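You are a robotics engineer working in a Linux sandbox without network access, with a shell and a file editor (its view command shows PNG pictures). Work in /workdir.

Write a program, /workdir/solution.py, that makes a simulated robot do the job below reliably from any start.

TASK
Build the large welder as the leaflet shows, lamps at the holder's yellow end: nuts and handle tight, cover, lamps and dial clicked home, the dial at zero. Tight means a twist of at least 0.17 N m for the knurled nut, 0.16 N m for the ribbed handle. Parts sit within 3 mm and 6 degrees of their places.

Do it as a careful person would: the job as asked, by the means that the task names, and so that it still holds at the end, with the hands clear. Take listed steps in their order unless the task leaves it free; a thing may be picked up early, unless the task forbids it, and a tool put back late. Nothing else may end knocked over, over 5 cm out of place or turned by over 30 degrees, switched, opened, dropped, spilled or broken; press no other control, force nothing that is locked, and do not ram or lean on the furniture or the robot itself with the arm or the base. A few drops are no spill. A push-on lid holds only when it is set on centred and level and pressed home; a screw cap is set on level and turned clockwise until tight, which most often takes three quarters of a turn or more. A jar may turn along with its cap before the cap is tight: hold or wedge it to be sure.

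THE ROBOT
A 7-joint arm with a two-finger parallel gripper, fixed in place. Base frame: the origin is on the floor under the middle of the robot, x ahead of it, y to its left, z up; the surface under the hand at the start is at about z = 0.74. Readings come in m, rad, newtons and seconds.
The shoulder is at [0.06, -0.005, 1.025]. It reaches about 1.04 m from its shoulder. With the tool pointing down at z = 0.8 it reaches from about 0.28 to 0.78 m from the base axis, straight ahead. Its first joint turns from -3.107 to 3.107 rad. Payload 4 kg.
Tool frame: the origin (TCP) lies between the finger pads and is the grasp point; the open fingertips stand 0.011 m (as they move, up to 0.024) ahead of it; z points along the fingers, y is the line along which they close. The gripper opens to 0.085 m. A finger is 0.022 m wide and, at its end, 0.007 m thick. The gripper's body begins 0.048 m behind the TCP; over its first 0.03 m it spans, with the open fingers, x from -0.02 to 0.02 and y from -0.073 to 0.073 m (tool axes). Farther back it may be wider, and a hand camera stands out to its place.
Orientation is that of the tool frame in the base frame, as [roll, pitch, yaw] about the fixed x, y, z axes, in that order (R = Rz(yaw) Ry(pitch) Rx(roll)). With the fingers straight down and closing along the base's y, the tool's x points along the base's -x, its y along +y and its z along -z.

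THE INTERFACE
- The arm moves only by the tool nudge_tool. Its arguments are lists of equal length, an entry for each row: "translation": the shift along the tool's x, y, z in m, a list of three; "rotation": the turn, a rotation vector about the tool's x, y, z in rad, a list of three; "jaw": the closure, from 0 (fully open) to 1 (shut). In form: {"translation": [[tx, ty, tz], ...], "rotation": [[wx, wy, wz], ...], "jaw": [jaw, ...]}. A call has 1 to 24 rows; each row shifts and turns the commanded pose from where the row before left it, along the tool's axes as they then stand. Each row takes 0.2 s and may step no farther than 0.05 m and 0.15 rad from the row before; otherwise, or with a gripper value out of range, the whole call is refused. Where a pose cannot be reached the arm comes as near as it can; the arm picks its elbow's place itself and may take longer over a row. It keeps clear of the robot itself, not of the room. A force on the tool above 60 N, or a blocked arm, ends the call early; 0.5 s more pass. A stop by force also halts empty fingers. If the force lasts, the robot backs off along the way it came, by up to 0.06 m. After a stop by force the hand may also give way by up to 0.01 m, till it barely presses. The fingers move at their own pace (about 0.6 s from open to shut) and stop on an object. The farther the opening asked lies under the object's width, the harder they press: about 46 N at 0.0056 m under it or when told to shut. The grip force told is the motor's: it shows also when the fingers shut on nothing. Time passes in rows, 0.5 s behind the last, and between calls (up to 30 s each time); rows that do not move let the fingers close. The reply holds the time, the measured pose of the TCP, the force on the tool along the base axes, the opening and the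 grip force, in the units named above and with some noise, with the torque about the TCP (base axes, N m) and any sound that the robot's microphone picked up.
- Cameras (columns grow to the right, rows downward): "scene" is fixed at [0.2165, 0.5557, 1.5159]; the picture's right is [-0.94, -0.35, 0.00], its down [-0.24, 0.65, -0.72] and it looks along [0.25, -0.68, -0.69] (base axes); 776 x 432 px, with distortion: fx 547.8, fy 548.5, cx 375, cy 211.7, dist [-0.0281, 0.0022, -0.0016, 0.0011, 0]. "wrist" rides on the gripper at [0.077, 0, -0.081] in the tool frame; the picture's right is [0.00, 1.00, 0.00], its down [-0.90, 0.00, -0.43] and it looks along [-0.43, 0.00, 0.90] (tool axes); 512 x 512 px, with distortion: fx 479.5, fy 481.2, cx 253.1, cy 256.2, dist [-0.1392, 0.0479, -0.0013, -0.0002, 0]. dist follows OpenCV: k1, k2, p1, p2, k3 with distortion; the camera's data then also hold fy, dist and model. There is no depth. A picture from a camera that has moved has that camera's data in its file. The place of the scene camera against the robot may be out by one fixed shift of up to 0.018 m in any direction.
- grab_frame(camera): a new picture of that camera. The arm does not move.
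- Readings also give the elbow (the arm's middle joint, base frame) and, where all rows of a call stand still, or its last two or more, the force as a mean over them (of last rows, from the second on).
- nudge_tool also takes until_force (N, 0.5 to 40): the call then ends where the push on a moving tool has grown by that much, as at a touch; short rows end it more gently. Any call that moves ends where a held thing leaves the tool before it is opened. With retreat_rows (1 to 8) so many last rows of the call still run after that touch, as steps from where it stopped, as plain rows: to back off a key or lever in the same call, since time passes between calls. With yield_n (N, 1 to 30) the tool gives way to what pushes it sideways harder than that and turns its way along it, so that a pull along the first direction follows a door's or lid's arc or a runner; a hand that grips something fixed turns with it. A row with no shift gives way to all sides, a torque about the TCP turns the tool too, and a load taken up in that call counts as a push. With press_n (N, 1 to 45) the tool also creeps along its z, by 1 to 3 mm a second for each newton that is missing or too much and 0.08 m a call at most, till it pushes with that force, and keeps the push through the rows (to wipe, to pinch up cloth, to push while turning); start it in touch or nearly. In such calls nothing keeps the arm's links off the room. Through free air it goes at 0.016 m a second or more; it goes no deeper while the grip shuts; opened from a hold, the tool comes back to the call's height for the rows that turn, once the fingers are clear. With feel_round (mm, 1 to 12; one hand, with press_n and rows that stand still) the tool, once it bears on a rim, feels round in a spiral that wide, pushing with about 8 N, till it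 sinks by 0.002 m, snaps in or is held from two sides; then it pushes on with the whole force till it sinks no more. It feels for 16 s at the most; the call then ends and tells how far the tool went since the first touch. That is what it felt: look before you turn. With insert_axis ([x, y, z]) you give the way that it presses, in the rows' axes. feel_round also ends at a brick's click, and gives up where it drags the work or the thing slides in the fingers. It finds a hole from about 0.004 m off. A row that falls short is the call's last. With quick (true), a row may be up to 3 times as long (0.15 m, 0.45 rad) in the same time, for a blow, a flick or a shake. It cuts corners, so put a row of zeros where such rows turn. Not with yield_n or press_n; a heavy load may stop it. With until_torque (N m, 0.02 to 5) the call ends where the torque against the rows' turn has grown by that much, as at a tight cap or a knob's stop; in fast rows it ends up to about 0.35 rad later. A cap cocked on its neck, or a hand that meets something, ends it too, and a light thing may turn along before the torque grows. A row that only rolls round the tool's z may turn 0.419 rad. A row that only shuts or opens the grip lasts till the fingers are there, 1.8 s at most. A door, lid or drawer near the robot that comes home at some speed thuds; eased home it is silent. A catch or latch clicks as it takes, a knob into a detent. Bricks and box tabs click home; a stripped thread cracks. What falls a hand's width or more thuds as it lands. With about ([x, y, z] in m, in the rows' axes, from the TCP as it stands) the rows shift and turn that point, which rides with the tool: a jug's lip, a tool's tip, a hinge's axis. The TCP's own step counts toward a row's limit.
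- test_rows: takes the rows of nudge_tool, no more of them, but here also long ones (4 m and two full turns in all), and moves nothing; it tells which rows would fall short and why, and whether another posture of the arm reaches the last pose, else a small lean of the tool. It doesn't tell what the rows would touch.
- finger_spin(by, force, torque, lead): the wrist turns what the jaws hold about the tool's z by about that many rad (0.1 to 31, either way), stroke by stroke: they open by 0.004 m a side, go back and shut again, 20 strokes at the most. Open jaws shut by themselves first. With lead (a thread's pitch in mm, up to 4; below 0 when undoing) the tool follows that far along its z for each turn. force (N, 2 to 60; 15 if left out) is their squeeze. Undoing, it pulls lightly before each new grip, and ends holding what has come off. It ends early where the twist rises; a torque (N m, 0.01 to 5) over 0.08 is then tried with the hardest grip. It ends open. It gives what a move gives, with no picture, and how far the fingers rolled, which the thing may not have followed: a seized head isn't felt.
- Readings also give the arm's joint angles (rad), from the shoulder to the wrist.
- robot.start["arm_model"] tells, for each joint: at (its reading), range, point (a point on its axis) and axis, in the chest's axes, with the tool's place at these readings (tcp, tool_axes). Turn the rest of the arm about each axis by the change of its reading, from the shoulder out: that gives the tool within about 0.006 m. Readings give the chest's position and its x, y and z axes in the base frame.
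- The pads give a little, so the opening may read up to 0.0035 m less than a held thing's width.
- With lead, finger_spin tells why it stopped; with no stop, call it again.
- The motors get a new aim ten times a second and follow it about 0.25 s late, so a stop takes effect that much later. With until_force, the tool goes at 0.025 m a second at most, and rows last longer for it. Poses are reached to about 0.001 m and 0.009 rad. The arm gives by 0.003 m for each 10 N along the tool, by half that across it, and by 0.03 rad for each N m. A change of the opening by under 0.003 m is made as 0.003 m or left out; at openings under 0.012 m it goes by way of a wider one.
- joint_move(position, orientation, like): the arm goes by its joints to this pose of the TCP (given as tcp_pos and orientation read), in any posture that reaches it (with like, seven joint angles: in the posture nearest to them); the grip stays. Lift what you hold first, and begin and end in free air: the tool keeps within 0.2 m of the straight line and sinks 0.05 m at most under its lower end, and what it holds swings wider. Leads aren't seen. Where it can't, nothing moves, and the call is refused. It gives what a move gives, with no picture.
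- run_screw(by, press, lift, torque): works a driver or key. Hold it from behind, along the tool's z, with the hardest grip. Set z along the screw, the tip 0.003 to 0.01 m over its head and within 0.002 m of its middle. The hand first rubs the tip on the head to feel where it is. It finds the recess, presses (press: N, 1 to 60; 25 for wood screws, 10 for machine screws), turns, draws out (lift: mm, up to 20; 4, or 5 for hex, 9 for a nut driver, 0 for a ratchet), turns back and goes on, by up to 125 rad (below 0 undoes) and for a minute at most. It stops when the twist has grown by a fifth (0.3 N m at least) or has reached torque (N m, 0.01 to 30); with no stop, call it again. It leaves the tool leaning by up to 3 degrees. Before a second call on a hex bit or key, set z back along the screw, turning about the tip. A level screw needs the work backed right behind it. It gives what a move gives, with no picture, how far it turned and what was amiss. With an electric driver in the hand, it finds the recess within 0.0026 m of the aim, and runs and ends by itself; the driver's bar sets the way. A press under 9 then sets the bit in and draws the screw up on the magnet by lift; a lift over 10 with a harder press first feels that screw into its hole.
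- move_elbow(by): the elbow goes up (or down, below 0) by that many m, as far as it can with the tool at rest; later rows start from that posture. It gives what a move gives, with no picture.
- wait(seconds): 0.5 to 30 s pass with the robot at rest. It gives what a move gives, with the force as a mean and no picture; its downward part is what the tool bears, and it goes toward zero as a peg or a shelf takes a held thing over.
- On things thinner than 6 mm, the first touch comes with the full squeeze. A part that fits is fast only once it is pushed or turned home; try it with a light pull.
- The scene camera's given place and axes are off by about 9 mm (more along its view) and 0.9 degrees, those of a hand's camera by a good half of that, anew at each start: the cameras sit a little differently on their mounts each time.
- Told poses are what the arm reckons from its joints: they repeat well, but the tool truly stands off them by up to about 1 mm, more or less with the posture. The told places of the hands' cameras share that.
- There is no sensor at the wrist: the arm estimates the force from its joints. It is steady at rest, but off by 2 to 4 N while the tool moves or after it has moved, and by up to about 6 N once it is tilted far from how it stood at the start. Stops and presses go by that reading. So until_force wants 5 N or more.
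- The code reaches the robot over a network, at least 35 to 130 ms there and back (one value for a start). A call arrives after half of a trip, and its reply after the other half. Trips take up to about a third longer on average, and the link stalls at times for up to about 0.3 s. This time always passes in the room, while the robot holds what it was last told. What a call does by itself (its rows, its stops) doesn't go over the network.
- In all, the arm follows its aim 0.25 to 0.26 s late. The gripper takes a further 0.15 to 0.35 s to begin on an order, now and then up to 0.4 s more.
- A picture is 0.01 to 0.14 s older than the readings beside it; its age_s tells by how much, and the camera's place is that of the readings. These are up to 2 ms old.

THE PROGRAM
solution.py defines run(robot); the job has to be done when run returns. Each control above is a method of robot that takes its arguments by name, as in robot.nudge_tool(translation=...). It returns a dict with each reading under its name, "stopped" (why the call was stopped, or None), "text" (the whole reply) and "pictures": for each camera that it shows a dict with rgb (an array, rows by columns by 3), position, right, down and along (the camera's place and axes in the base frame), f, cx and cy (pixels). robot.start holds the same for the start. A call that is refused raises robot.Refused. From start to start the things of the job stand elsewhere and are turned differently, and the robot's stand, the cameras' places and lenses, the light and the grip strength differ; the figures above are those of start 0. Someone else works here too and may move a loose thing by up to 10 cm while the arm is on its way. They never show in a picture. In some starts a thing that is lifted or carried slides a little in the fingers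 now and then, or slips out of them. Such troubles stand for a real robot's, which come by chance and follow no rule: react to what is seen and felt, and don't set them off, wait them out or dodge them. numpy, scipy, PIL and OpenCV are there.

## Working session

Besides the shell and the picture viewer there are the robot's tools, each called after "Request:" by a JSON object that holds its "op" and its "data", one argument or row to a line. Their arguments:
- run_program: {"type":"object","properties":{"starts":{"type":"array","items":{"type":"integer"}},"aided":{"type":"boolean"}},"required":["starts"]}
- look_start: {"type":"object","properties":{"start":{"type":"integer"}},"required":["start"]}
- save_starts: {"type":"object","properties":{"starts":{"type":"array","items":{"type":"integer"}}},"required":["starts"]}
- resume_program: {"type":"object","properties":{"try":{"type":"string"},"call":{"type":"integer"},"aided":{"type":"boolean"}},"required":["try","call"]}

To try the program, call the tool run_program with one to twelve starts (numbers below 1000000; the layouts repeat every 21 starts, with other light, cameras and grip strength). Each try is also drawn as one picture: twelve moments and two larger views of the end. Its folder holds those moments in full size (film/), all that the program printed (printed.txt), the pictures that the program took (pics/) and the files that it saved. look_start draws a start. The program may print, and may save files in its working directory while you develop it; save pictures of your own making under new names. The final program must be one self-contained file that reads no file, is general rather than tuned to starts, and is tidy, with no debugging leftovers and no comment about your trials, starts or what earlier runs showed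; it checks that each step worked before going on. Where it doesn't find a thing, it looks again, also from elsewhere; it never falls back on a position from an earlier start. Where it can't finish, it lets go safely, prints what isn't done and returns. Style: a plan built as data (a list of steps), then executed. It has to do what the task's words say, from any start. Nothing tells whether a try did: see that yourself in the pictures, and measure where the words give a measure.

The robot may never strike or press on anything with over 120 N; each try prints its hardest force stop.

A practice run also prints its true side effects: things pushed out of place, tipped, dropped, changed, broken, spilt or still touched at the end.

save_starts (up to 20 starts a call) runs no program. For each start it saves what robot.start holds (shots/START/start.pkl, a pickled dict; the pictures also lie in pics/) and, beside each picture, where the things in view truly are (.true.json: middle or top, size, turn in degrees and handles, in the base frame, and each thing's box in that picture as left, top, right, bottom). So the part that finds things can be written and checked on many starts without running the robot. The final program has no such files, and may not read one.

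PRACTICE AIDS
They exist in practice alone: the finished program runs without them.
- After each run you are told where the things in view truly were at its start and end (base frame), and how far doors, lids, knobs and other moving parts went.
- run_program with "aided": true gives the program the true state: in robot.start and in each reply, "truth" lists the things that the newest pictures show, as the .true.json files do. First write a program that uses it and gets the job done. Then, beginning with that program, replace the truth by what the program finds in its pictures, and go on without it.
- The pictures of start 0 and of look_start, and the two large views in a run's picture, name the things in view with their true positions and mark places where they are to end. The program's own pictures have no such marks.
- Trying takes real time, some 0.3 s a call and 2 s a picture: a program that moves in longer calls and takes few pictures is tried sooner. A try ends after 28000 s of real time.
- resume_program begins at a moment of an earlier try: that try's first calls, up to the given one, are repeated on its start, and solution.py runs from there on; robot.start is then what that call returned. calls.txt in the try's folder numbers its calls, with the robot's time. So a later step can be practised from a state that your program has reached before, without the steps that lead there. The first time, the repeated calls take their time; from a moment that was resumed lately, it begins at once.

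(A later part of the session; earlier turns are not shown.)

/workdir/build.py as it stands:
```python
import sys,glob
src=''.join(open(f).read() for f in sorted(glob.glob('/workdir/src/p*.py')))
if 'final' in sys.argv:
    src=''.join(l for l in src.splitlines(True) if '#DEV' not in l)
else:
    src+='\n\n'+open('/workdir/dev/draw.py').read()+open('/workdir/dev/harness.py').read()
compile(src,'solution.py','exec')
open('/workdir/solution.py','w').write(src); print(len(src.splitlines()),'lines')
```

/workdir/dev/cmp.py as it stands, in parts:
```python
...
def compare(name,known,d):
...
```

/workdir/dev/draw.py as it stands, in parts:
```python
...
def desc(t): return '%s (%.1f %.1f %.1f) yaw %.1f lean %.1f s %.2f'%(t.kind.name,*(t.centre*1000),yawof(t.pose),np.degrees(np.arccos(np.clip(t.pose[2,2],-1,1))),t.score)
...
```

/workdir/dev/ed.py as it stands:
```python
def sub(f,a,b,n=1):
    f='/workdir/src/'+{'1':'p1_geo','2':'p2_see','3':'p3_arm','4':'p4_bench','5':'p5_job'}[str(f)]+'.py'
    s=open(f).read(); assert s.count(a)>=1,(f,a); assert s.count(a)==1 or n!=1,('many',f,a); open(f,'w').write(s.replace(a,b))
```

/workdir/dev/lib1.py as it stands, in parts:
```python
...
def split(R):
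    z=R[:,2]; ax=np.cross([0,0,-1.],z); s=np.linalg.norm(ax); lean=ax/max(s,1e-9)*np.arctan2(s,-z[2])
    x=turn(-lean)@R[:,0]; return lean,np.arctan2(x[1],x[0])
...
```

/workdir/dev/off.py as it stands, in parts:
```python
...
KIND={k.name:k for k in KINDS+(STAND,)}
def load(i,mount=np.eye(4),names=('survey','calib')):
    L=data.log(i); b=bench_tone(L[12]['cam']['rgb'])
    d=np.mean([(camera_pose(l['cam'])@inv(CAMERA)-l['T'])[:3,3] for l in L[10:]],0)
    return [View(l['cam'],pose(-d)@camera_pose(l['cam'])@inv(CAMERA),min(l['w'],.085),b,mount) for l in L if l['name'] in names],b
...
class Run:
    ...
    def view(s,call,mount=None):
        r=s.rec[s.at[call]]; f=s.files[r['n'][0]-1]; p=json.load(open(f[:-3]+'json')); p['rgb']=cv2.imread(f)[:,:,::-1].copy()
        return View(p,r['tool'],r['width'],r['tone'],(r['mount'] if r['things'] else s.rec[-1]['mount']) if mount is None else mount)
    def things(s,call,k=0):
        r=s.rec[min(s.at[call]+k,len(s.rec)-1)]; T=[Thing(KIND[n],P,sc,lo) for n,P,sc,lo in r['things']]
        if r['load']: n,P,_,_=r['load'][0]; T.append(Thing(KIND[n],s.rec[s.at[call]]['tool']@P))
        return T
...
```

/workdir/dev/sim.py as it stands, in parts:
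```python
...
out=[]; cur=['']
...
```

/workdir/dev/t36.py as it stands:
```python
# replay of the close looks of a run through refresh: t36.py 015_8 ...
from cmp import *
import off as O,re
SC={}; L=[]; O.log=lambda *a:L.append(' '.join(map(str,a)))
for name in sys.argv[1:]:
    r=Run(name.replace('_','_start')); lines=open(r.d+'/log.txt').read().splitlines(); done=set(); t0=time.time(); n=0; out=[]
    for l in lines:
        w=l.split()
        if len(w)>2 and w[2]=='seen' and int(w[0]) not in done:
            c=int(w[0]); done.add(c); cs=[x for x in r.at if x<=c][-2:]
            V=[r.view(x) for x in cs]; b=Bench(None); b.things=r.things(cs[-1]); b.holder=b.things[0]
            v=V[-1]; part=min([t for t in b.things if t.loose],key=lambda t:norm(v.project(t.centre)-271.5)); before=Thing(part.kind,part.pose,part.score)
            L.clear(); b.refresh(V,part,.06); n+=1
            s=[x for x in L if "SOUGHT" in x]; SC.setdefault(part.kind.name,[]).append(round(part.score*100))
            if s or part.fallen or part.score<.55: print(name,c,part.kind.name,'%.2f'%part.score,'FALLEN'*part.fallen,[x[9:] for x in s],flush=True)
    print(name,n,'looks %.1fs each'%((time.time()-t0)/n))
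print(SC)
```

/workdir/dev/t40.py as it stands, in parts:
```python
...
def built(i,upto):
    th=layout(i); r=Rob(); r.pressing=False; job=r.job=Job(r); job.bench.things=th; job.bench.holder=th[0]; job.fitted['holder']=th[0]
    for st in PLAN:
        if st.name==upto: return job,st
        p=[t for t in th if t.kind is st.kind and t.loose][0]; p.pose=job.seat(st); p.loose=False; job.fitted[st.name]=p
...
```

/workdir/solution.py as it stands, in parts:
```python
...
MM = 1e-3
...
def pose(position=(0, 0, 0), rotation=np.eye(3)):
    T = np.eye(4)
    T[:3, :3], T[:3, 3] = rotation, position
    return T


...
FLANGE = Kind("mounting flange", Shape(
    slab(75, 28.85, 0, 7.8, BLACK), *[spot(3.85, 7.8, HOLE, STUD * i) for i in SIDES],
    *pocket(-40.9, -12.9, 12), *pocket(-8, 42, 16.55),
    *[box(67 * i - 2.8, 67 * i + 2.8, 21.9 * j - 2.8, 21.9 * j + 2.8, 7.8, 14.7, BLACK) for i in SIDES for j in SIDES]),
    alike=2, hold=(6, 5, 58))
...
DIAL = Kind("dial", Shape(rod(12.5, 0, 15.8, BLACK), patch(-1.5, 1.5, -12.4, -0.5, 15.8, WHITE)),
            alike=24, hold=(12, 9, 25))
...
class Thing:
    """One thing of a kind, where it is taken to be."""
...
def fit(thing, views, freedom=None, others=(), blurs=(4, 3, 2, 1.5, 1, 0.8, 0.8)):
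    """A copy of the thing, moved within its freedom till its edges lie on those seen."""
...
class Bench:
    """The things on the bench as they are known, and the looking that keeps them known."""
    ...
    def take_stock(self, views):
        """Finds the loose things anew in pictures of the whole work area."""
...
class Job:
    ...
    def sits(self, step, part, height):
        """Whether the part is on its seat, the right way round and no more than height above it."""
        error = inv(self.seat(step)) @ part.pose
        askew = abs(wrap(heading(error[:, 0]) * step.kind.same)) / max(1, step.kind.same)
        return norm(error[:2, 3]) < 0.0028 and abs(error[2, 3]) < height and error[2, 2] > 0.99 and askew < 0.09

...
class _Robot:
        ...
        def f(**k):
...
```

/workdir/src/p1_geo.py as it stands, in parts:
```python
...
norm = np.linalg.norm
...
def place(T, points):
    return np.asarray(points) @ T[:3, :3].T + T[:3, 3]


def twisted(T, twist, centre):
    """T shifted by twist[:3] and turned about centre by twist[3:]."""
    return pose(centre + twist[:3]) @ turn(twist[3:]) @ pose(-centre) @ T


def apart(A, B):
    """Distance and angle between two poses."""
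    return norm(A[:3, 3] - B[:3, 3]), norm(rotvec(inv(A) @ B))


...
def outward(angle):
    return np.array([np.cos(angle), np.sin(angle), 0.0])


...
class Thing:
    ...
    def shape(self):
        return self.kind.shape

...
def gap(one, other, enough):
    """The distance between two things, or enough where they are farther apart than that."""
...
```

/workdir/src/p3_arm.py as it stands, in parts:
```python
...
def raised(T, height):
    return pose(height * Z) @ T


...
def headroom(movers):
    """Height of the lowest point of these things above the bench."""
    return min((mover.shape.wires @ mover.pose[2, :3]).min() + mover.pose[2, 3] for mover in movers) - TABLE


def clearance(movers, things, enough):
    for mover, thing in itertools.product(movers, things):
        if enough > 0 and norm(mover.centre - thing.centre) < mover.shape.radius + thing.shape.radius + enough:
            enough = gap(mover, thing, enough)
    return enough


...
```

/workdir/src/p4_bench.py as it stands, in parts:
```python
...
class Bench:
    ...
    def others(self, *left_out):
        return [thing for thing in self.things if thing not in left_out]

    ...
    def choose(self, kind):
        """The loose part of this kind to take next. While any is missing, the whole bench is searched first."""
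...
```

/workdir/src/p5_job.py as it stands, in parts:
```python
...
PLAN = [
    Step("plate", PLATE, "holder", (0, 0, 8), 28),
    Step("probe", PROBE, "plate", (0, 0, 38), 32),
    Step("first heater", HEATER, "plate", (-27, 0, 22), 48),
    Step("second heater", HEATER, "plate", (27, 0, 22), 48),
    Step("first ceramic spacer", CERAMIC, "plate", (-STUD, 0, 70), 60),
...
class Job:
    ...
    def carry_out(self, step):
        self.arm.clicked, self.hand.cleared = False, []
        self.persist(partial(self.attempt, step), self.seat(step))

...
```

```bash
cd /workdir/dev && export OMP_NUM_THREADS=1 OPENBLAS_NUM_THREADS=1 && python3 - <<'E'
from ed import sub
sub(3,'''        by_joints = qa is not None and qb is not None and max(abs(qb - qa)) > 0.45
''','''        plumb = norm((A - B)[:2, 3]) < 0.1 and apart(A, B)[1] < 0.05
        by_joints = qa is not None and qb is not None and max(abs(qb - qa)) > 0.45 and not plumb
''')
E
cat > t44.py <<'E'
# the co-worker moves the part: planning-only
from t40 import *
import sim
rng=np.random.default_rng(int(sys.argv[1])); n=0; bad=0; t00=time.time()
while time.time()-t00<float(sys.argv[2]):
    i=int(rng.integers(20)); st=PLAN[rng.integers(len(PLAN))]; job,st=built(i,st.name); b=job.bench; part=b.choose(st.kind); P=raised(part.pose,-headroom([part]))
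    for _ in range(200):
        part.pose=twisted(P,np.r_[outward(rng.uniform(0,6.3))*rng.uniform(.04,.1),0,0,rng.uniform(-.5,.5)],part.centre if _==0 else place(P,part.shape.centre))
        if clearance([part],b.others(part),.01)>.005: break
    b.latest=part; sim.out.clear(); sim.cur[0]=''; t0=time.time(); d=desc(part); g=gap(part,b.holder,.1)
    try: job.carry_out(st); r='ok'
    except Trouble as e: r='FAIL'; bad+=1
    n+=1
    if r!='ok' or any('!' in x or 'UNR' in x for x in sim.out): print(r,i,d[:-7],'gap %.0f'%(g*1000),'%.0fs'%(time.time()-t0),' '.join(x.replace('stage','S') for x in sim.out)[:150],flush=True)
print(n,'tries',bad,'failed')
E
(timeout 570 python3 t44.py 1 480 > f1.txt 2>&1 & timeout 570 python3 t44.py 2 480 > f2.txt 2>&1; wait) ; cat f1.txt f2.txt | cut -c1-250
```

```text
FAIL 9 mounting flange (743.6 -317.8 747.3) yaw -106.1 lean 0.0 gap 98 8s :S(knur) :S(cove) :S(cool) :!the mounting flange can't be gripped where it is
FAIL 12 dial (891.2 -606.7 747.9) yaw -9.7 lean 0.0 gap 100 12s :!the dial can't be gripped where it is
FAIL 12 dial (913.2 -548.5 747.9) yaw 8.5 lean 0.0 gap 100 12s :!the dial can't be gripped where it is
FAIL 17 dial (923.5 -461.8 747.9) yaw 17.0 lean 0.0 gap 100 12s :!the dial can't be gripped where it is
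135 tries 4 failed
ok 2 red lamp (659.5 -29.7 752.0) yaw 11.0 lean 0.0 gap 21 5s :!there is no clear way for the hand
FAIL 16 handle (629.6 -760.2 756.2) yaw -143.2 lean 90.0 gap 100 13s :!the handle can't be gripped where it is
FAIL 4 handle (666.0 -675.1 756.2) yaw 46.4 lean 90.0 gap 100 13s :!the handle can't be gripped where it is
96 tries 2 failed
```

```bash
cd /workdir/dev && export OMP_NUM_THREADS=1 OPENBLAS_NUM_THREADS=1 && sed -i 's/if s or part.fallen or part.score<.55/if s or part.score<.55/' t36.py && sed -i "s/res.setdefault(st,\[\]).append(.*/res.setdefault(st,[]).append('%s%s%s'%('' if ok else '!',np.round(ck[1][:2]).astype(int),ck[2].split('|')[0][-5:] if abs(float(ck[2].split()[2]))>.9 else ''))/" t39.py && (timeout 550 python3 t36.py 015_0 > o1.txt 2>&1 & (timeout 550 python3 t36.py 015_11 015_4 015_3; python3 t39.py 015_8 015_11 015_4 015_3) > o2.txt 2>&1; wait); cat o1.txt | cut -c1-200 | sed 's/mounting //g' | awk 'NR<9 || /looks/'; cat o2.txt | cut -c1-700
```

```text
015_0 299 flange 0.70 FALLEN ['thermostat (499.1 -2.1 754.9) yaw 29.0 lean 85.1 s 0.50', 'flange (501.1 -79.0 751.6) yaw 118.7 lean 176.0 s 0.70']
015_0 303 flange 0.77 FALLEN ['thermostat (528.0 -45.9 759.0) yaw 88.0 lean 0.0 s 0.00', 'flange (499.8 -77.6 753.9) yaw 119.4 lean 173.8 s 0.77']
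015_0 307 thermostat 0.00  ['thermostat (528.0 -45.9 759.0) yaw 88.0 lean 0.0 s 0.00', 'flange (497.7 -72.2 747.9) yaw 118.5 lean 176.4 s 0.57']
015_0 311 thermostat 0.00  ['thermostat (528.0 -45.9 759.0) yaw 88.0 lean 0.0 s 0.00', 'flange (497.4 -71.9 747.5) yaw -61.4 lean 176.3 s 0.56']
015_0 315 thermostat 0.00  ['thermostat (528.0 -45.9 759.0) yaw 88.0 lean 0.0 s 0.00', 'flange (500.4 -77.4 756.4) yaw 118.0 lean 172.6 s 0.92']
015_0 319 thermostat 0.00  ['thermostat (528.0 -45.9 759.0) yaw 88.0 lean 0.0 s 0.00', 'flange (497.3 -72.2 747.5) yaw 118.5 lean 176.1 s 0.54']
015_0 323 thermostat 0.00  ['flange (497.2 -71.8 747.7) yaw -61.4 lean 176.0 s 0.55']
015_0 328 flange 0.54 FALLEN ['flange (497.7 -78.2 750.1) yaw 121.5 lean 173.5 s 0.54']
015_0 36 looks 15.0s each
015_11 110 cartridge heater 0.69 FALLEN ['cartridge heater (726.5 105.0 746.8) yaw -90.3 lean 86.3 s 0.69']
015_11 114 cartridge heater 0.00 FALLEN []
015_11 121 cartridge heater 0.76 FALLEN ['cartridge heater (799.6 136.8 747.0) yaw 8.0 lean 85.7 s 0.76']
015_11 420 thermostat 0.51  []
015_11 29 looks 1.5s each
015_4 74 temperature probe 0.55  []
015_4 560 red lamp 0.59  ['red lamp (407.8 -318.9 747.0) yaw -120.5 lean 90.0 s 0.59']
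015_4 26 looks 2.0s each
015_3 136 cartridge heater 0.77 FALLEN ['cartridge heater (467.1 -212.4 747.7) yaw -179.8 lean 88.6 s 0.77']
015_3 144 cooler 0.78  ['cooler (461.6 -237.8 748.2) yaw -170.4 lean 0.0 s 0.78']
015_3 162 cartridge heater 0.69 FALLEN ['cartridge heater (466.9 -209.5 746.8) yaw 179.6 lean 85.0 s 0.69']
015_3 180 cartridge heater 0.68 FALLEN ['cartridge heater (409.4 -270.4 745.5) yaw -117.9 lean 85.8 s 0.68']
015_3 22 looks 2.6s each
{'heating plate': [83, 80, 82], 'temperature probe': [63, 55, 66], 'cartridge heater': [79, 69, 0, 76, 76, 73, 69, 61, 71, 69, 70, 77, 65, 69, 68], 'ceramic spacer': [61, 74, 55, 65, 68, 82], 'heat shield': [80, 71, 67], 'short spacer': [81, 86, 78, 83, 85, 73], 'mounting flange': [90, 87, 89], 'knurled nut': [86, 87, 84, 80, 82, 84, 85, 77, 83], 'thermostat': [51, 70, 60, 65, 62, 63], 'cooler': [87, 87, 83, 78], 'cover': [79, 76], 'dial': [77, 70], 'white lamp': [74, 72, 65, 60], 'red lamp': [64, 58, 57, 59], 'handle': [85, 88, 84, 82, 77, 75, 78]}
plate                  [74 81] [79 79] [68 74] [71 78]
probe                  [82 80] [82 81] [76 77] [77 78]
first heater           [80 74] [78 72] [69 65] [67 66]
second heater          [80 73] [79 72] [72 68] [74 70]
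first ceramic spacer   [77 76] [74 73] [66 65] [67 68]
second ceramic spacer  [83 76] [80 74] [75 70] [79 75]
heat shield            [87 84] [85 83] [79 77] [82 81]
first short spacer     [88 81] [84 78] [82 77] [84 79]
second short spacer    [89 82] [79 81] [80 80] [81 81]
flange                 [90 81] [89 79] [85 76] [88 78]
first nut              [78 80] [82 80] [78 77] [77 77]
second nut             [77 82] [78 80] [69 77] [77 82]
thermostat             [84 79] [79 76] [76 71] 1.2 
cooler                 [89 84] 1.4  [89 82] [82 78] 1.3 
cover                  [79 81] [78 80] [79 82]
dial                   [62 75] [69 75] [68 73]
white lamp             [41 69] [42 68]-1.1  [35 60]
red lamp               [62 68] [61 67] [58 63]
handle                 [90 78] [92 80] [86 76] [76 67] [75 65] [73 64] [77 67]
```

```bash
cd /workdir/dev && export OMP_NUM_THREADS=1 OPENBLAS_NUM_THREADS=1 && python3 - <<'E'
from ed import sub
sub(2,'''    echoes = [fit(Thing(thing.kind, option.pose @ pose(shift * MM)), views, freedom, others)
              for option in options for shift in thing.kind.echoes]
    return max(options + echoes, key=worth) if echoes else options[-1]
''','''    guesses = [option.pose @ pose(shift * MM) for option in options for shift in thing.kind.echoes]
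    if thing.fallen and options[-1].score > 0.4:
        guesses += [pose(height * Z) @ options[-1].pose for height in (0.005, 0.01)]
    echoes = [fit(Thing(thing.kind, guess), views, freedom, others) for guess in guesses]
    return max(options + echoes, key=worth) if echoes else options[-1]
''')
sub(5,"self.sits(step, seen, 0.0022)","self.sits(step, seen, 0.0025)")
E
cat > t45.py <<'E'
# re-stock with known things, on survey pictures
from cmp import *
import off as O; O.log=lambda *a:None
r=Run('016_start1'); f=min(glob.glob(r.d+'/state_*.pkl'),key=lambda f:int(f.split('_')[-1][:-4])); S=pickle.load(open(f,'rb'))
V=[r.view(q['n'][1],S['mount']) for q in r.rec[:18]]
b=Bench(None); b.things=[Thing(KIND[n],P,sc,bool(KIND[n].hold)) for n,P,sc in pickle.load(open('found1.pkl','rb'))]; b.holder=b.things[0]; old=list(b.things)
for t in b.things:
    if t.kind in (DIAL,FLANGE): t.pose=pose((.05,.04,0))@t.pose
t0=time.time(); b.take_stock(V); print([desc(t) for t in b.things if t not in old],time.time()-t0); compare('x',b.things,r.d)
E
python3 t45.py; timeout 300 python3 t36.py 015_3 | cut -c1-150; cd .. && ls dev/resume.txt dev/survey_only; python3 build.py; python3 -m pyflakes solution.py 2>/dev/null | head; rm -rf src_018; cp -r src src_018
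```

```text
['mounting flange (470.3 -454.6 747.3) yaw -74.9 lean 0.0 s 0.91', 'dial (801.2 -500.8 747.9) yaw -75.8 lean 0.0 s 0.77'] 7.909113645553589
x MISS [] 
015_3 136 cartridge heater 0.77 FALLEN ['cartridge heater (467.1 -212.4 747.7) yaw -179.8 lean 88.6 s 0.77']
015_3 144 cooler 0.78  ['cooler (461.6 -237.8 748.2) yaw -170.4 lean 0.0 s 0.78']
015_3 22 looks 2.9s each
{'heating plate': [82], 'temperature probe': [66], 'cartridge heater': [69, 70, 77, 66, 71, 72], 'cooler': [78], 'ceramic spacer': [68, 82], 'heat shi
1879 lines
ls: cannot access 'dev/resume.txt': No such file or directory
ls: cannot access 'dev/survey_only': No such file or directory
```

Request:
{"op": "run_program", "data": {
  "starts": [21,22,23,26,28,30,31,33,36,37,38,39],
  "aided": true
}}

```text
start 21: the program ran to its end; ended at 1599 s after 677 calls; force stops 0; side effects: none; picture: runs/018_start21/film.png
truly, at the start (base frame, m): large heating plate middle [0.661, 0.096, 0.805], turned -91.0 degrees; cartridge heater middle [0.793, 0.116, 0.772], turned 81.0 degrees; cartridge heater middle [0.514, 0.049, 0.772], turned -26.0 degrees; temperature probe middle [0.663, 0.188, 0.764], turned 51.0 degrees; ceramic spacer middle [0.476, 0.096, 0.752], turned 14.0 degrees; short spacer middle [0.522, 0.139, 0.747], turned 10.0 degrees; ceramic spacer middle [0.635, 0.261, 0.752], turned 41.0 degrees; short spacer middle [0.504, -0.002, 0.747], turned -7.0 degrees; heat shield middle [0.58, 0.118, 0.747], turned -97.0 degrees; mounting flange middle [0.44, -0.151, 0.747], turned 150.0 degrees; long-spindle thermostat middle [0.528, -0.046, 0.759], turned 88.0 degrees; finned cooler middle [0.681, -0.11, 0.748], turned -125.0 degrees; knurled nut middle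 [0.379, -0.398, 0.746], turned 5.0 degrees; knurled nut middle [0.605, -0.497, 0.746], turned -157.0 degrees; large welder cover middle [0.635, -0.304, 0.76], turned -60.0 degrees; red panel lamp middle [0.762, 0.023, 0.748], turned -90.0 degrees
truly, at the end (base frame, m): large heating plate middle [0.6, -0.09, 0.813], turned -90.0 degrees; ceramic spacer middle [0.6, -0.146, 0.83], turned -63.0 degrees; heat shield middle [0.599, -0.089, 0.836], turned -89.0 degrees; mounting flange middle [0.6, -0.09, 0.865], turned -89.0 degrees; large welder cover middle [0.6, -0.09, 0.886], turned -89.0 degrees; red panel lamp middle [0.612, -0.03, 0.896], turned 80.0 degrees; white panel lamp middle [0.584, -0.031, 0.896], turned -37.0 degrees; heat dial middle [0.599, -0.063, 0.902], turned -87.0 degrees; ribbed handle middle [0.6, -0.114, 0.941], turned -98.0 degrees

start 22: the program ran to its end; ended at 1865 s after 867 calls; force stops 0; side effects: none; picture: runs/018_start22/film.png
truly, at the start (base frame, m): large heating plate middle [0.51, 0.014, 0.805], turned -66.0 degrees; cartridge heater middle [0.461, -0.174, 0.772], turned -113.0 degrees; cartridge heater middle [0.643, -0.261, 0.772], turned 126.0 degrees; temperature probe middle [0.52, -0.247, 0.77], turned -161.0 degrees; ceramic spacer middle [0.622, 0.088, 0.752], turned 98.0 degrees; short spacer middle [0.787, 0.138, 0.747], turned 163.0 degrees; ceramic spacer middle [0.612, 0.041, 0.752], turned 12.0 degrees; short spacer middle [0.64, -0.198, 0.747], turned -46.0 degrees; heat shield middle [0.4, -0.269, 0.747], turned 165.0 degrees; mounting flange middle [0.471, -0.454, 0.747], turned -75.0 degrees; long-spindle thermostat middle [0.712, -0.23, 0.759], turned -27.0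 degrees; finned cooler middle [0.65, -0.569, 0.748], turned -10.0 degrees; knurled nut middle [0.478, -0.589, 0.746], turned 72.0 degrees; knurled nut middle [0.486, -0.668, 0.746], turned 59.0 degrees; large welder cover middle [0.623, -0.419, 0.76], turned -106.0 degrees; red panel lamp middle [0.643, -0.192, 0.762], turned -177.0 degrees
truly, at the end (base frame, m): large heating plate middle [0.55, -0.241, 0.813], turned -89.0 degrees; short spacer middle [0.549, -0.185, 0.851], turned 133.0 degrees; ceramic spacer middle [0.55, -0.185, 0.83], turned -48.0 degrees; heat shield middle [0.55, -0.24, 0.836], turned 91.0 degrees; mounting flange middle [0.55, -0.241, 0.865], turned -88.0 degrees; large welder cover middle [0.55, -0.241, 0.886], turned -88.0 degrees; red panel lamp middle [0.562, -0.182, 0.896], turned 34.0 degrees; white panel lamp middle [0.534, -0.183, 0.896], turned 50.0 degrees; heat dial middle [0.549, -0.214, 0.902], turned -88.0 degrees; ribbed handle middle [0.551, -0.265, 0.941], turned -85.0 degrees

start 23: the program ran to its end; ended at 1223 s after 540 calls; force stops 0; side effects: none; picture: runs/018_start23/film.png
truly, at the start (base frame, m): large heating plate middle [0.652, 0.112, 0.805], turned -97.0 degrees; cartridge heater middle [0.439, 0.001, 0.772], turned -133.0 degrees; cartridge heater middle [0.56, 0.283, 0.772], turned 108.0 degrees; temperature probe middle [0.761, -0.171, 0.764], turned 70.0 degrees; ceramic spacer middle [0.666, -0.076, 0.752], turned -6.0 degrees; short spacer middle [0.586, 0.06, 0.747], turned -109.0 degrees; ceramic spacer middle [0.41, 0.052, 0.752], turned -142.0 degrees; short spacer middle [0.865, 0.223, 0.747], turned -90.0 degrees; heat shield middle [0.524, 0.028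, 0.747], turned -99.0 degrees; mounting flange middle [0.469, -0.323, 0.747], turned -145.0 degrees; long-spindle thermostat middle [0.349, -0.415, 0.759], turned 134.0 degrees; finned cooler middle [0.747, -0.472, 0.748], turned -65.0 degrees; knurled nut middle [0.512, -0.505, 0.746], turned 40.0 degrees; knurled nut middle [0.583, -0.529, 0.746], turned 20.0 degrees; large welder cover middle [0.669, -0.312, 0.76], turned -104.0 degrees; red panel lamp middle [0.725, 0.012, 0.766], turned -90.0 degrees
truly, at the end (base frame, m): large heating plate middle [0.6, -0.14, 0.813], turned -90.0 degrees; ceramic spacer middle [0.601, -0.195, 0.83], turned 8.0 degrees; heat shield middle [0.601, -0.14, 0.837], turned -90.0 degrees; mounting flange middle [0.599, -0.139, 0.866], turned -89.0 degrees; large welder cover middle [0.599, -0.14, 0.886], turned -89.0 degrees; red panel lamp middle [0.725, 0.012, 0.766], turned -90.0 degrees; white panel lamp middle [0.777, -0.074, 0.748], turned -28.0 degrees; heat dial middle [0.599, -0.113, 0.903], turned -97.0 degrees; ribbed handle middle [0.591, -0.452, 0.757], turned 179.0 degrees
Stopped: the dial isn't in its place. Not done: dial, white lamp, red lamp, handle.

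start 26: the program ran to its end; ended at 1586 s after 676 calls; force stops 0; side effects: none; picture: runs/018_start26/film.png
truly, at the start (base frame, m): large heating plate middle [0.511, 0.002, 0.805], turned -96.0 degrees; cartridge heater middle [0.629, -0.28, 0.772], turned 68.0 degrees; cartridge heater middle [0.71, -0.06, 0.772], turned 60.0 degrees; temperature probe middle [0.519, -0.253, 0.77], turned 84.0 degrees; ceramic spacer middle [0.756, 0.188, 0.752], turned 15.0 degrees; short spacer middle [0.797, 0.03, 0.747], turned 140.0 degrees; ceramic spacer middle [0.656, 0.17, 0.752], turned -38.0 degrees; short spacer middle [0.681, -0.221, 0.747], turned -55.0 degrees; heat shield middle [0.407, 0.09, 0.747], turned -50.0 degrees; mounting flange middle [0.614, -0.674, 0.747], turned -15.0 degrees; long-spindle thermostat middle [0.523, -0.361, 0.759], turned -173.0 degrees; finned cooler middle [0.437, -0.119, 0.748], turned -126.0 degrees; knurled nut middle [0.362, -0.378, 0.746], turned -132.0 degrees; knurled nut middle [0.501, -0.509, 0.746], turned 147.0 degrees; large welder cover middle [0.657, -0.396, 0.76], turned 178.0 degrees; red panel lamp middle [0.711, -0.007, 0.748], turned 49.0 degrees
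truly, at the end (base frame, m): large heating plate middle [0.55, -0.191, 0.813], turned -89.0 degrees; ceramic spacer middle [0.55, -0.134, 0.83], turned -60.0 degrees; heat shield middle [0.551, -0.19, 0.836], turned -89.0 degrees; mounting flange middle [0.55, -0.191, 0.865], turned -89.0 degrees; large welder cover middle [0.55, -0.191, 0.886], turned -89.0 degrees; red panel lamp middle [0.563, -0.132, 0.896], turned -3.0 degrees; white panel lamp middle [0.535, -0.132, 0.896], turned -87.0 degrees; heat dial middle [0.549, -0.164, 0.902], turned -87.0 degrees; ribbed handle middle [0.551, -0.215, 0.941], turned 110.0 degrees

start 28: the program ran to its end; ended at 1340 s after 514 calls; force stops 0; side effects: none; picture: runs/018_start28/film.png
truly, at the start (base frame, m): large heating plate middle [0.536, -0.008, 0.805], turned -79.0 degrees; cartridge heater middle [0.483, 0.028, 0.772], turned -5.0 degrees; cartridge heater middle [0.485, -0.088, 0.772], turned 160.0 degrees; temperature probe middle [0.447, 0.075, 0.764], turned 10.0 degrees; ceramic spacer middle [0.625, -0.221, 0.752], turned 146.0 degrees; short spacer middle [0.593, 0.068, 0.747], turned -91.0 degrees; ceramic spacer middle [0.743, 0.021, 0.752], turned -11.0 degrees; short spacer middle [0.74, -0.185, 0.747], turned 69.0 degrees; heat shield middle [0.421, 0.185, 0.747], turned 8.0 degrees; mounting flange middle [0.368, -0.433, 0.747], turned 95.0 degrees; long-spindle thermostat middle [0.724, -0.414, 0.759], turned 42.0 degrees; finned cooler middle [0.489, -0.631, 0.748], turned -153.0 degrees; knurled nut middle [0.37, -0.625, 0.746], turned -22.0 degrees; knurled nut middle [0.557, -0.607, 0.746], turned 111.0 degrees; large welder cover middle [0.561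, -0.46, 0.76], turned -120.0 degrees; red panel lamp middle [0.635, -0.114, 0.748], turned -22.0 degrees
truly, at the end (base frame, m): large heating plate middle [0.55, -0.239, 0.813], turned -90.0 degrees; ceramic spacer middle [0.551, -0.183, 0.83], turned -71.0 degrees; heat shield middle [0.551, -0.239, 0.836], turned -90.0 degrees; mounting flange middle [0.55, -0.24, 0.865], turned -90.0 degrees; long-spindle thermostat middle [0.55, -0.214, 0.885], turned -90.0 degrees; finned cooler middle [0.549, -0.25, 0.882], turned 92.0 degrees; knurled nut middle [0.55, -0.183, 0.872], turned 11.0 degrees; knurled nut middle [0.55, -0.295, 0.872], turned 158.0 degrees; large welder cover middle [0.561, -0.46, 0.76], turned -120.0 degrees; red panel lamp middle [0.635, -0.114, 0.748], turned -22.0 degrees; white panel lamp middle [0.687, -0.22, 0.748], turned 8.0 degrees; heat dial middle [0.678, -0.48, 0.748], turned -113.0 degrees; ribbed handle middle [0.663, -0.605, 0.757], turned -158.0 degrees
Stopped: the cooler isn't in its place. Not done: cooler, cover, dial, white lamp, red lamp, handle.

start 30: the program ran to its end; ended at 1742 s after 729 calls; force stops 0; side effects: none; picture: runs/018_start30/film.png
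truly, at the start (base frame, m): large heating plate middle [0.624, 0.115, 0.805], turned -104.0 degrees; cartridge heater middle [0.527, 0.118, 0.772], turned -44.0 degrees; cartridge heater middle [0.782, 0.119, 0.772], turned 21.0 degrees; temperature probe middle [0.523, 0.163, 0.764], turned 47.0 degrees; ceramic spacer middle [0.765, 0.018, 0.752], turned -63.0 degrees; short spacer middle [0.658, -0.003, 0.747], turned -19.0 degrees; ceramic spacer middle [0.479, 0.052, 0.752], turned -106.0 degrees; short spacer middle [0.775, -0.024, 0.747], turned -78.0 degrees; heat shield middle [0.475, -0.159, 0.747], turned -137.0 degrees; mounting flange middle [0.741, -0.246, 0.747], turned -96.0 degrees; long-spindle thermostat middle [0.671, -0.12, 0.759], turned 106.0 degrees; finned cooler middle [0.657, -0.202, 0.748], turned -95.0 degrees; knurled nut middle [0.524, -0.54, 0.746], turned -137.0 degrees; knurled nut middle [0.68, -0.375, 0.746], turned -10.0 degrees; large welder cover middle [0.611, -0.365, 0.76], turned -84.0 degrees; red panel lamp middle [0.686, 0.036, 0.748], turned 89.0 degrees
truly, at the end (base frame, m): large heating plate middle [0.6, -0.139, 0.813], turned 90.0 degrees; ceramic spacer middle [0.599, -0.084, 0.83], turned -166.0 degrees; heat shield middle [0.599, -0.14, 0.836], turned 90.0 degrees; mounting flange middle [0.599, -0.14, 0.865], turned -89.0 degrees; large welder cover middle [0.599, -0.14, 0.886], turned -89.0 degrees; red panel lamp middle [0.613, -0.081, 0.896], turned 32.0 degrees; white panel lamp middle [0.585, -0.081, 0.896], turned -28.0 degrees; heat dial middle [0.599, -0.113, 0.902], turned -93.0 degrees; ribbed handle middle [0.6, -0.164, 0.941], turned -111.0 degrees

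start 31: the program ran to its end; ended at 980 s after 418 calls; force stops 0; side effects: none; picture: runs/018_start31/film.png
truly, at the start (base frame, m): large heating plate middle [0.581, 0.064, 0.805], turned -91.0 degrees; cartridge heater middle [0.636, -0.089, 0.772], turned -35.0 degrees; cartridge heater middle [0.578, 0.248, 0.772], turned 63.0 degrees; temperature probe middle [0.449, 0.163, 0.764], turned 100.0 degrees; ceramic spacer middle [0.674, 0.218, 0.752], turned 150.0 degrees; short spacer middle [0.627, 0.072, 0.747], turned 3.0 degrees; ceramic spacer middle [0.735, 0.224, 0.752], turned -90.0 degrees; short spacer middle [0.793, 0.144, 0.747], turned -25.0 degrees; heat shield middle [0.468, 0.055, 0.747], turned -42.0 degrees; mounting flange middle [0.391, -0.294, 0.747], turned 56.0 degrees; long-spindle thermostat middle [0.425, -0.166, 0.759], turned -63.0 degrees; finned cooler middle [0.866, -0.475, 0.748], turned 54.0 degrees; knurled nut middle [0.487, -0.54, 0.746], turned 161.0 degrees; knurled nut middle [0.519, -0.319, 0.746], turned 78.0 degrees; large welder cover middle [0.63, -0.283, 0.76], turned -125.0 degrees; red panel lamp middle [0.648, 0.003, 0.748], turned -98.0 degrees
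truly, at the end (base frame, m): large heating plate middle [0.55, -0.141, 0.813], turned -91.0 degrees; ceramic spacer middle [0.551, -0.085, 0.83], turned -166.0 degrees; heat shield middle [0.551, -0.14, 0.836], turned -91.0 degrees; mounting flange middle [0.551, -0.14, 0.865], turned -90.0 degrees; long-spindle thermostat middle [0.425, -0.166, 0.759], turned -63.0 degrees; finned cooler middle [0.866, -0.475, 0.748], turned 54.0 degrees; knurled nut middle [0.551, -0.085, 0.872], turned -177.0 degrees; knurled nut middle [0.549, -0.197, 0.872], turned 82.0 degrees; large welder cover middle [0.63, -0.283, 0.76], turned -125.0 degrees; red panel lamp middle [0.648, 0.003, 0.748], turned -98.0 degrees; white panel lamp middle [0.714, -0.019, 0.748], turned 176.0 degrees; heat dial middle [0.653, -0.398, 0.748], turned 2.0 degrees; ribbed handle middle [0.642, -0.53, 0.757], turned 111.0 degrees
Stopped: the thermostat isn't gripped as planned. Not done: thermostat, cooler, cover, dial, white lamp, red lamp, handle.

start 33: the program ran to its end; ended at 1049 s after 418 calls; force stops 0; side effects: none; picture: runs/018_start33/film.png
truly, at the start (base frame, m): large heating plate middle [0.611, -0.035, 0.805], turned -76.0 degrees; cartridge heater middle [0.733, 0.113, 0.772], turned 78.0 degrees; cartridge heater middle [0.583, 0.086, 0.772], turned -150.0 degrees; temperature probe middle [0.686, -0.206, 0.764], turned -7.0 degrees; ceramic spacer middle [0.534, -0.024, 0.752], turned -31.0 degrees; short spacer middle [0.768, 0.007, 0.747], turned -147.0 degrees; ceramic spacer middle [0.779, -0.086, 0.752], turned 176.0 degrees; short spacer middle [0.532, -0.147, 0.747], turned -180.0 degrees; heat shield middle [0.473, 0.13, 0.747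], turned -126.0 degrees; mounting flange middle [0.423, -0.176, 0.747], turned -44.0 degrees; long-spindle thermostat middle [0.718, -0.276, 0.759], turned 101.0 degrees; finned cooler middle [0.396, -0.499, 0.748], turned 59.0 degrees; knurled nut middle [0.493, -0.614, 0.746], turned 175.0 degrees; knurled nut middle [0.449, -0.573, 0.746], turned -62.0 degrees; large welder cover middle [0.611, -0.455, 0.76], turned -52.0 degrees; red panel lamp middle [0.689, -0.061, 0.748], turned 166.0 degrees
truly, at the end (base frame, m): large heating plate middle [0.6, -0.239, 0.813], turned -89.0 degrees; ceramic spacer middle [0.601, -0.296, 0.83], turned 131.0 degrees; heat shield middle [0.6, -0.24, 0.836], turned 91.0 degrees; mounting flange middle [0.6, -0.239, 0.865], turned -88.0 degrees; long-spindle thermostat middle [0.599, -0.213, 0.888], turned -88.0 degrees; finned cooler middle [0.396, -0.499, 0.748], turned 59.0 degrees; knurled nut middle [0.599, -0.183, 0.872], turned -167.0 degrees; knurled nut middle [0.601, -0.295, 0.872], turned -45.0 degrees; large welder cover middle [0.611, -0.455, 0.76], turned -52.0 degrees; white panel lamp middle [0.761, -0.166, 0.748], turned 135.0 degrees; heat dial middle [0.868, -0.513, 0.748], turned -25.0 degrees; ribbed handle middle [0.685, -0.577, 0.757], turned 9.0 degrees
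Stopped: the thermostat isn't in its place. Not done: thermostat, cooler, cover, dial, white lamp, red lamp, handle.

start 36: the program ran to its end; ended at 1649 s after 677 calls; force stops 0; side effects: none; picture: runs/018_start36/film.png
truly, at the start (base frame, m): large heating plate middle [0.515, 0.083, 0.805], turned -58.0 degrees; cartridge heater middle [0.721, 0.282, 0.772], turned -142.0 degrees; cartridge heater middle [0.611, 0.021, 0.772], turned 179.0 degrees; temperature probe middle [0.566, -0.015, 0.764], turned 140.0 degrees; ceramic spacer middle [0.79, 0.165, 0.752], turned 65.0 degrees; short spacer middle [0.605, 0.14, 0.747], turned 176.0 degrees; ceramic spacer middle [0.545, 0.292, 0.752], turned 172.0 degrees; short spacer middle [0.593, 0.23, 0.747], turned 126.0 degrees; heat shield middle [0.44, -0.044, 0.747], turned 3.0 degrees; mounting flange middle [0.401, -0.353, 0.747], turned 86.0 degrees; long-spindle thermostat middle [0.444, -0.159, 0.759], turned -161.0 degrees; finned cooler middle [0.664, -0.134, 0.748], turned 46.0 degrees; knurled nut middle [0.377, -0.511, 0.746], turned -78.0 degrees; knurled nut middle [0.588, -0.493, 0.746], turned -152.0 degrees; large welder cover middle [0.649, -0.26, 0.76], turned -81.0 degrees; red panel lamp middle [0.58, 0.131, 0.752], turned 159.0 degrees
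truly, at the end (base frame, m): large heating plate middle [0.55, -0.141, 0.813], turned -89.0 degrees; ceramic spacer middle [0.551, -0.196, 0.83], turned 87.0 degrees; heat shield middle [0.55, -0.14, 0.836], turned -90.0 degrees; mounting flange middle [0.55, -0.141, 0.865], turned -90.0 degrees; large welder cover middle [0.55, -0.141, 0.886], turned -90.0 degrees; red panel lamp middle [0.563, -0.082, 0.896], turned 77.0 degrees; white panel lamp middle [0.535, -0.083, 0.896], turned -50.0 degrees; heat dial middle [0.549, -0.114, 0.902], turned -89.0 degrees; ribbed handle middle [0.55, -0.165, 0.941], turned -83.0 degrees

start 37: the program ran to its end; ended at 1566 s after 677 calls; force stops 0; side effects: none; picture: runs/018_start37/film.png
truly, at the start (base frame, m): large heating plate middle [0.534, 0.009, 0.805], turned -89.0 degrees; cartridge heater middle [0.705, -0.104, 0.772], turned 163.0 degrees; cartridge heater middle [0.617, -0.202, 0.772], turned 66.0 degrees; temperature probe middle [0.609, -0.259, 0.764], turned -178.0 degrees; ceramic spacer middle [0.539, -0.108, 0.752], turned 89.0 degrees; short spacer middle [0.631, -0.028, 0.747], turned 94.0 degrees; ceramic spacer middle [0.39, -0.156, 0.752], turned -28.0 degrees; short spacer middle [0.612, 0.067, 0.747], turned 10.0 degrees; heat shield middle [0.411, -0.284, 0.747], turned 37.0 degrees; mounting flange middle [0.436, -0.448, 0.747], turned -26.0 degrees; long-spindle thermostat middle [0.69, -0.239, 0.759], turned 75.0 degrees; finned cooler middle [0.683, -0.32, 0.748], turned 82.0 degrees; knurled nut middle [0.374, -0.555, 0.746], turned -87.0 degrees; knurled nut middle [0.671, -0.591, 0.746], turned 126.0 degrees; large welder cover middle [0.592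, -0.458, 0.76], turned -72.0 degrees; red panel lamp middle [0.742, -0.063, 0.748], turned -76.0 degrees
truly, at the end (base frame, m): large heating plate middle [0.55, -0.24, 0.813], turned -89.0 degrees; ceramic spacer middle [0.55, -0.184, 0.83], turned -74.0 degrees; heat shield middle [0.55, -0.239, 0.836], turned -89.0 degrees; mounting flange middle [0.55, -0.241, 0.865], turned -88.0 degrees; large welder cover middle [0.55, -0.241, 0.886], turned -88.0 degrees; red panel lamp middle [0.562, -0.181, 0.896], turned 11.0 degrees; white panel lamp middle [0.534, -0.182, 0.896], turned 42.0 degrees; heat dial middle [0.549, -0.214, 0.902], turned -92.0 degrees; ribbed handle middle [0.551, -0.265, 0.941], turned -119.0 degrees

start 38: the program ran to its end; ended at 1275 s after 544 calls; force stops 0; side effects: none; picture: runs/018_start38/film.png
truly, at the start (base frame, m): large heating plate middle [0.665, -0.002, 0.805], turned -89.0 degrees; cartridge heater middle [0.67, 0.129, 0.772], turned -159.0 degrees; cartridge heater middle [0.817, 0.1, 0.772], turned -44.0 degrees; temperature probe middle [0.472, 0.011, 0.764], turned -73.0 degrees; ceramic spacer middle [0.523, -0.061, 0.752], turned -41.0 degrees; short spacer middle [0.761, -0.15, 0.747], turned -45.0 degrees; ceramic spacer middle [0.573, 0.041, 0.752], turned 131.0 degrees; short spacer middle [0.729, 0.174, 0.747], turned -81.0 degrees; heat shield middle [0.479, -0.232, 0.747], turned -88.0 degrees; mounting flange middle [0.467, -0.475, 0.747], turned -75.0 degrees; long-spindle thermostat middle [0.369, -0.288, 0.759], turned 130.0 degrees; finned cooler middle [0.712, -0.214, 0.748], turned 78.0 degrees; knurled nut middle [0.584, -0.471, 0.746], turned -18.0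 degrees; knurled nut middle [0.591, -0.556, 0.746], turned -3.0 degrees; large welder cover middle [0.722, -0.343, 0.76], turned -117.0 degrees; red panel lamp middle [0.725, -0.038, 0.766], turned -90.0 degrees
truly, at the end (base frame, m): large heating plate middle [0.6, -0.191, 0.813], turned -90.0 degrees; ceramic spacer middle [0.6, -0.246, 0.83], turned -101.0 degrees; heat shield middle [0.601, -0.19, 0.836], turned -90.0 degrees; mounting flange middle [0.6, -0.191, 0.865], turned -89.0 degrees; large welder cover middle [0.6, -0.191, 0.886], turned -89.0 degrees; red panel lamp middle [0.725, -0.038, 0.766], turned -90.0 degrees; heat dial middle [0.6, -0.164, 0.902], turned -95.0 degrees; ribbed handle middle [0.758, -0.574, 0.757], turned -17.0 degrees
Stopped: the dial isn't in its place. Not done: dial, white lamp, red lamp, handle.

start 39: the program ran to its end; ended at 1607 s after 655 calls; force stops 0; side effects: none; picture: runs/018_start39/film.png
truly, at the start (base frame, m): large heating plate middle [0.614, 0.115, 0.805], turned -105.0 degrees; cartridge heater middle [0.713, 0.212, 0.772], turned -97.0 degrees; cartridge heater middle [0.575, -0.058, 0.778], turned 121.0 degrees; temperature probe middle [0.792, -0.12, 0.764], turned -48.0 degrees; ceramic spacer middle [0.879, 0.283, 0.752], turned -113.0 degrees; short spacer middle [0.769, -0.163, 0.747], turned 39.0 degrees; ceramic spacer middle [0.827, 0.158, 0.752], turned 171.0 degrees; short spacer middle [0.791, -0.002, 0.747], turned -12.0 degrees; heat shield middle [0.475, -0.002, 0.747], turned 175.0 degrees; mounting flange middle [0.434, -0.247, 0.747], turned -165.0 degrees; long-spindle thermostat middle [0.496, -0.1, 0.759], turned -174.0 degrees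; finned cooler middle [0.734, -0.113, 0.748], turned -158.0 degrees; knurled nut middle [0.522, -0.365, 0.746], turned 123.0 degrees; knurled nut middle [0.587, -0.387, 0.746], turned 14.0 degrees; large welder cover middle [0.666, -0.264, 0.76], turned -125.0 degrees; red panel lamp middle [0.681, 0.112, 0.748], turned -49.0 degrees
truly, at the end (base frame, m): large heating plate middle [0.6, -0.139, 0.813], turned 90.0 degrees; ceramic spacer middle [0.601, -0.195, 0.83], turned 112.0 degrees; heat shield middle [0.601, -0.139, 0.836], turned 90.0 degrees; mounting flange middle [0.601, -0.139, 0.865], turned -90.0 degrees; long-spindle thermostat middle [0.601, -0.112, 0.885], turned -90.0 degrees; finned cooler middle [0.601, -0.156, 0.873], turned -90.0 degrees; knurled nut middle [0.6, -0.195, 0.872], turned 126.0 degrees; knurled nut middle [0.6, -0.083, 0.872], turned 16.0 degrees; large welder cover middle [0.666, -0.264, 0.76], turned -125.0 degrees; red panel lamp middle [0.681, 0.112, 0.748], turned -49.0 degrees; heat dial middle [0.639, -0.439, 0.748], turned -91.0 degrees; ribbed handle middle [0.783, -0.489, 0.786], turned -113.0 degrees
Stopped: the cooler isn't in its place. Not done: cooler, cover, dial, white lamp, red lamp, handle.
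```

```bash
cd /workdir; ls; wc -l src/*.py; ls dev; ls runs | tail -15
```

```text
build.py
dev
pics
runs
shots
solution.py
src
src_015
src_018
start0
view
  352 src/p1_geo.py
  425 src/p2_see.py
  348 src/p3_arm.py
  242 src/p4_bench.py
  440 src/p5_job.py
 1807 total
D004.npy
D006.npy
allsurvey.sh
at.py
ba.py
calib0.py
cmp.py
data.py
dims.py
draw.py
e1.py
e2.py
e3.py
e4.py
e5.py
e6.py
e9.py
ed.py
f1.txt
f2.txt
found0.pkl
found1.pkl
found10.pkl
found11.pkl
found12.pkl
found13.pkl
found14.pkl
found15.pkl
found16.pkl
found17.pkl
found18.pkl
found19.pkl
found2.pkl
found3.pkl
found4.pkl
found5.pkl
found6.pkl
found7.pkl
found8.pkl
found9.pkl
harness.py
lib0.py
lib1.py
m1.py
m2.py
m3.py
meas.py
mounts.pkl
mounts2.pkl
o1.txt
o2.txt
off.py
rel.py
s.py
s1.txt
s2.txt
sim.py
stat_016_1.pkl
stat_016_14.pkl
t1.py
t10.py
t11.py
t12.py
t2.py
t20.py
t21.py
t22.py
t23.py
t24.py
t25.py
t26.py
t27.py
t28.py
t3.py
t30.py
t31.py
t32.py
t33.py
t34.py
t35.py
t36.py
t37.py
t38.py
t39.py
t4.py
t40.py
t41.py
t42.py
t43.py
t44.py
t45.py
t5.py
t6.py
t7.py
t8.py
t9.py
tones.pkl
v.py
016_start9
017_start18
017_start19
018_start21
018_start22
018_start23
018_start26
018_start28
018_start30
018_start31
018_start33
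018_start36
018_start37
018_start38
018_start39
```

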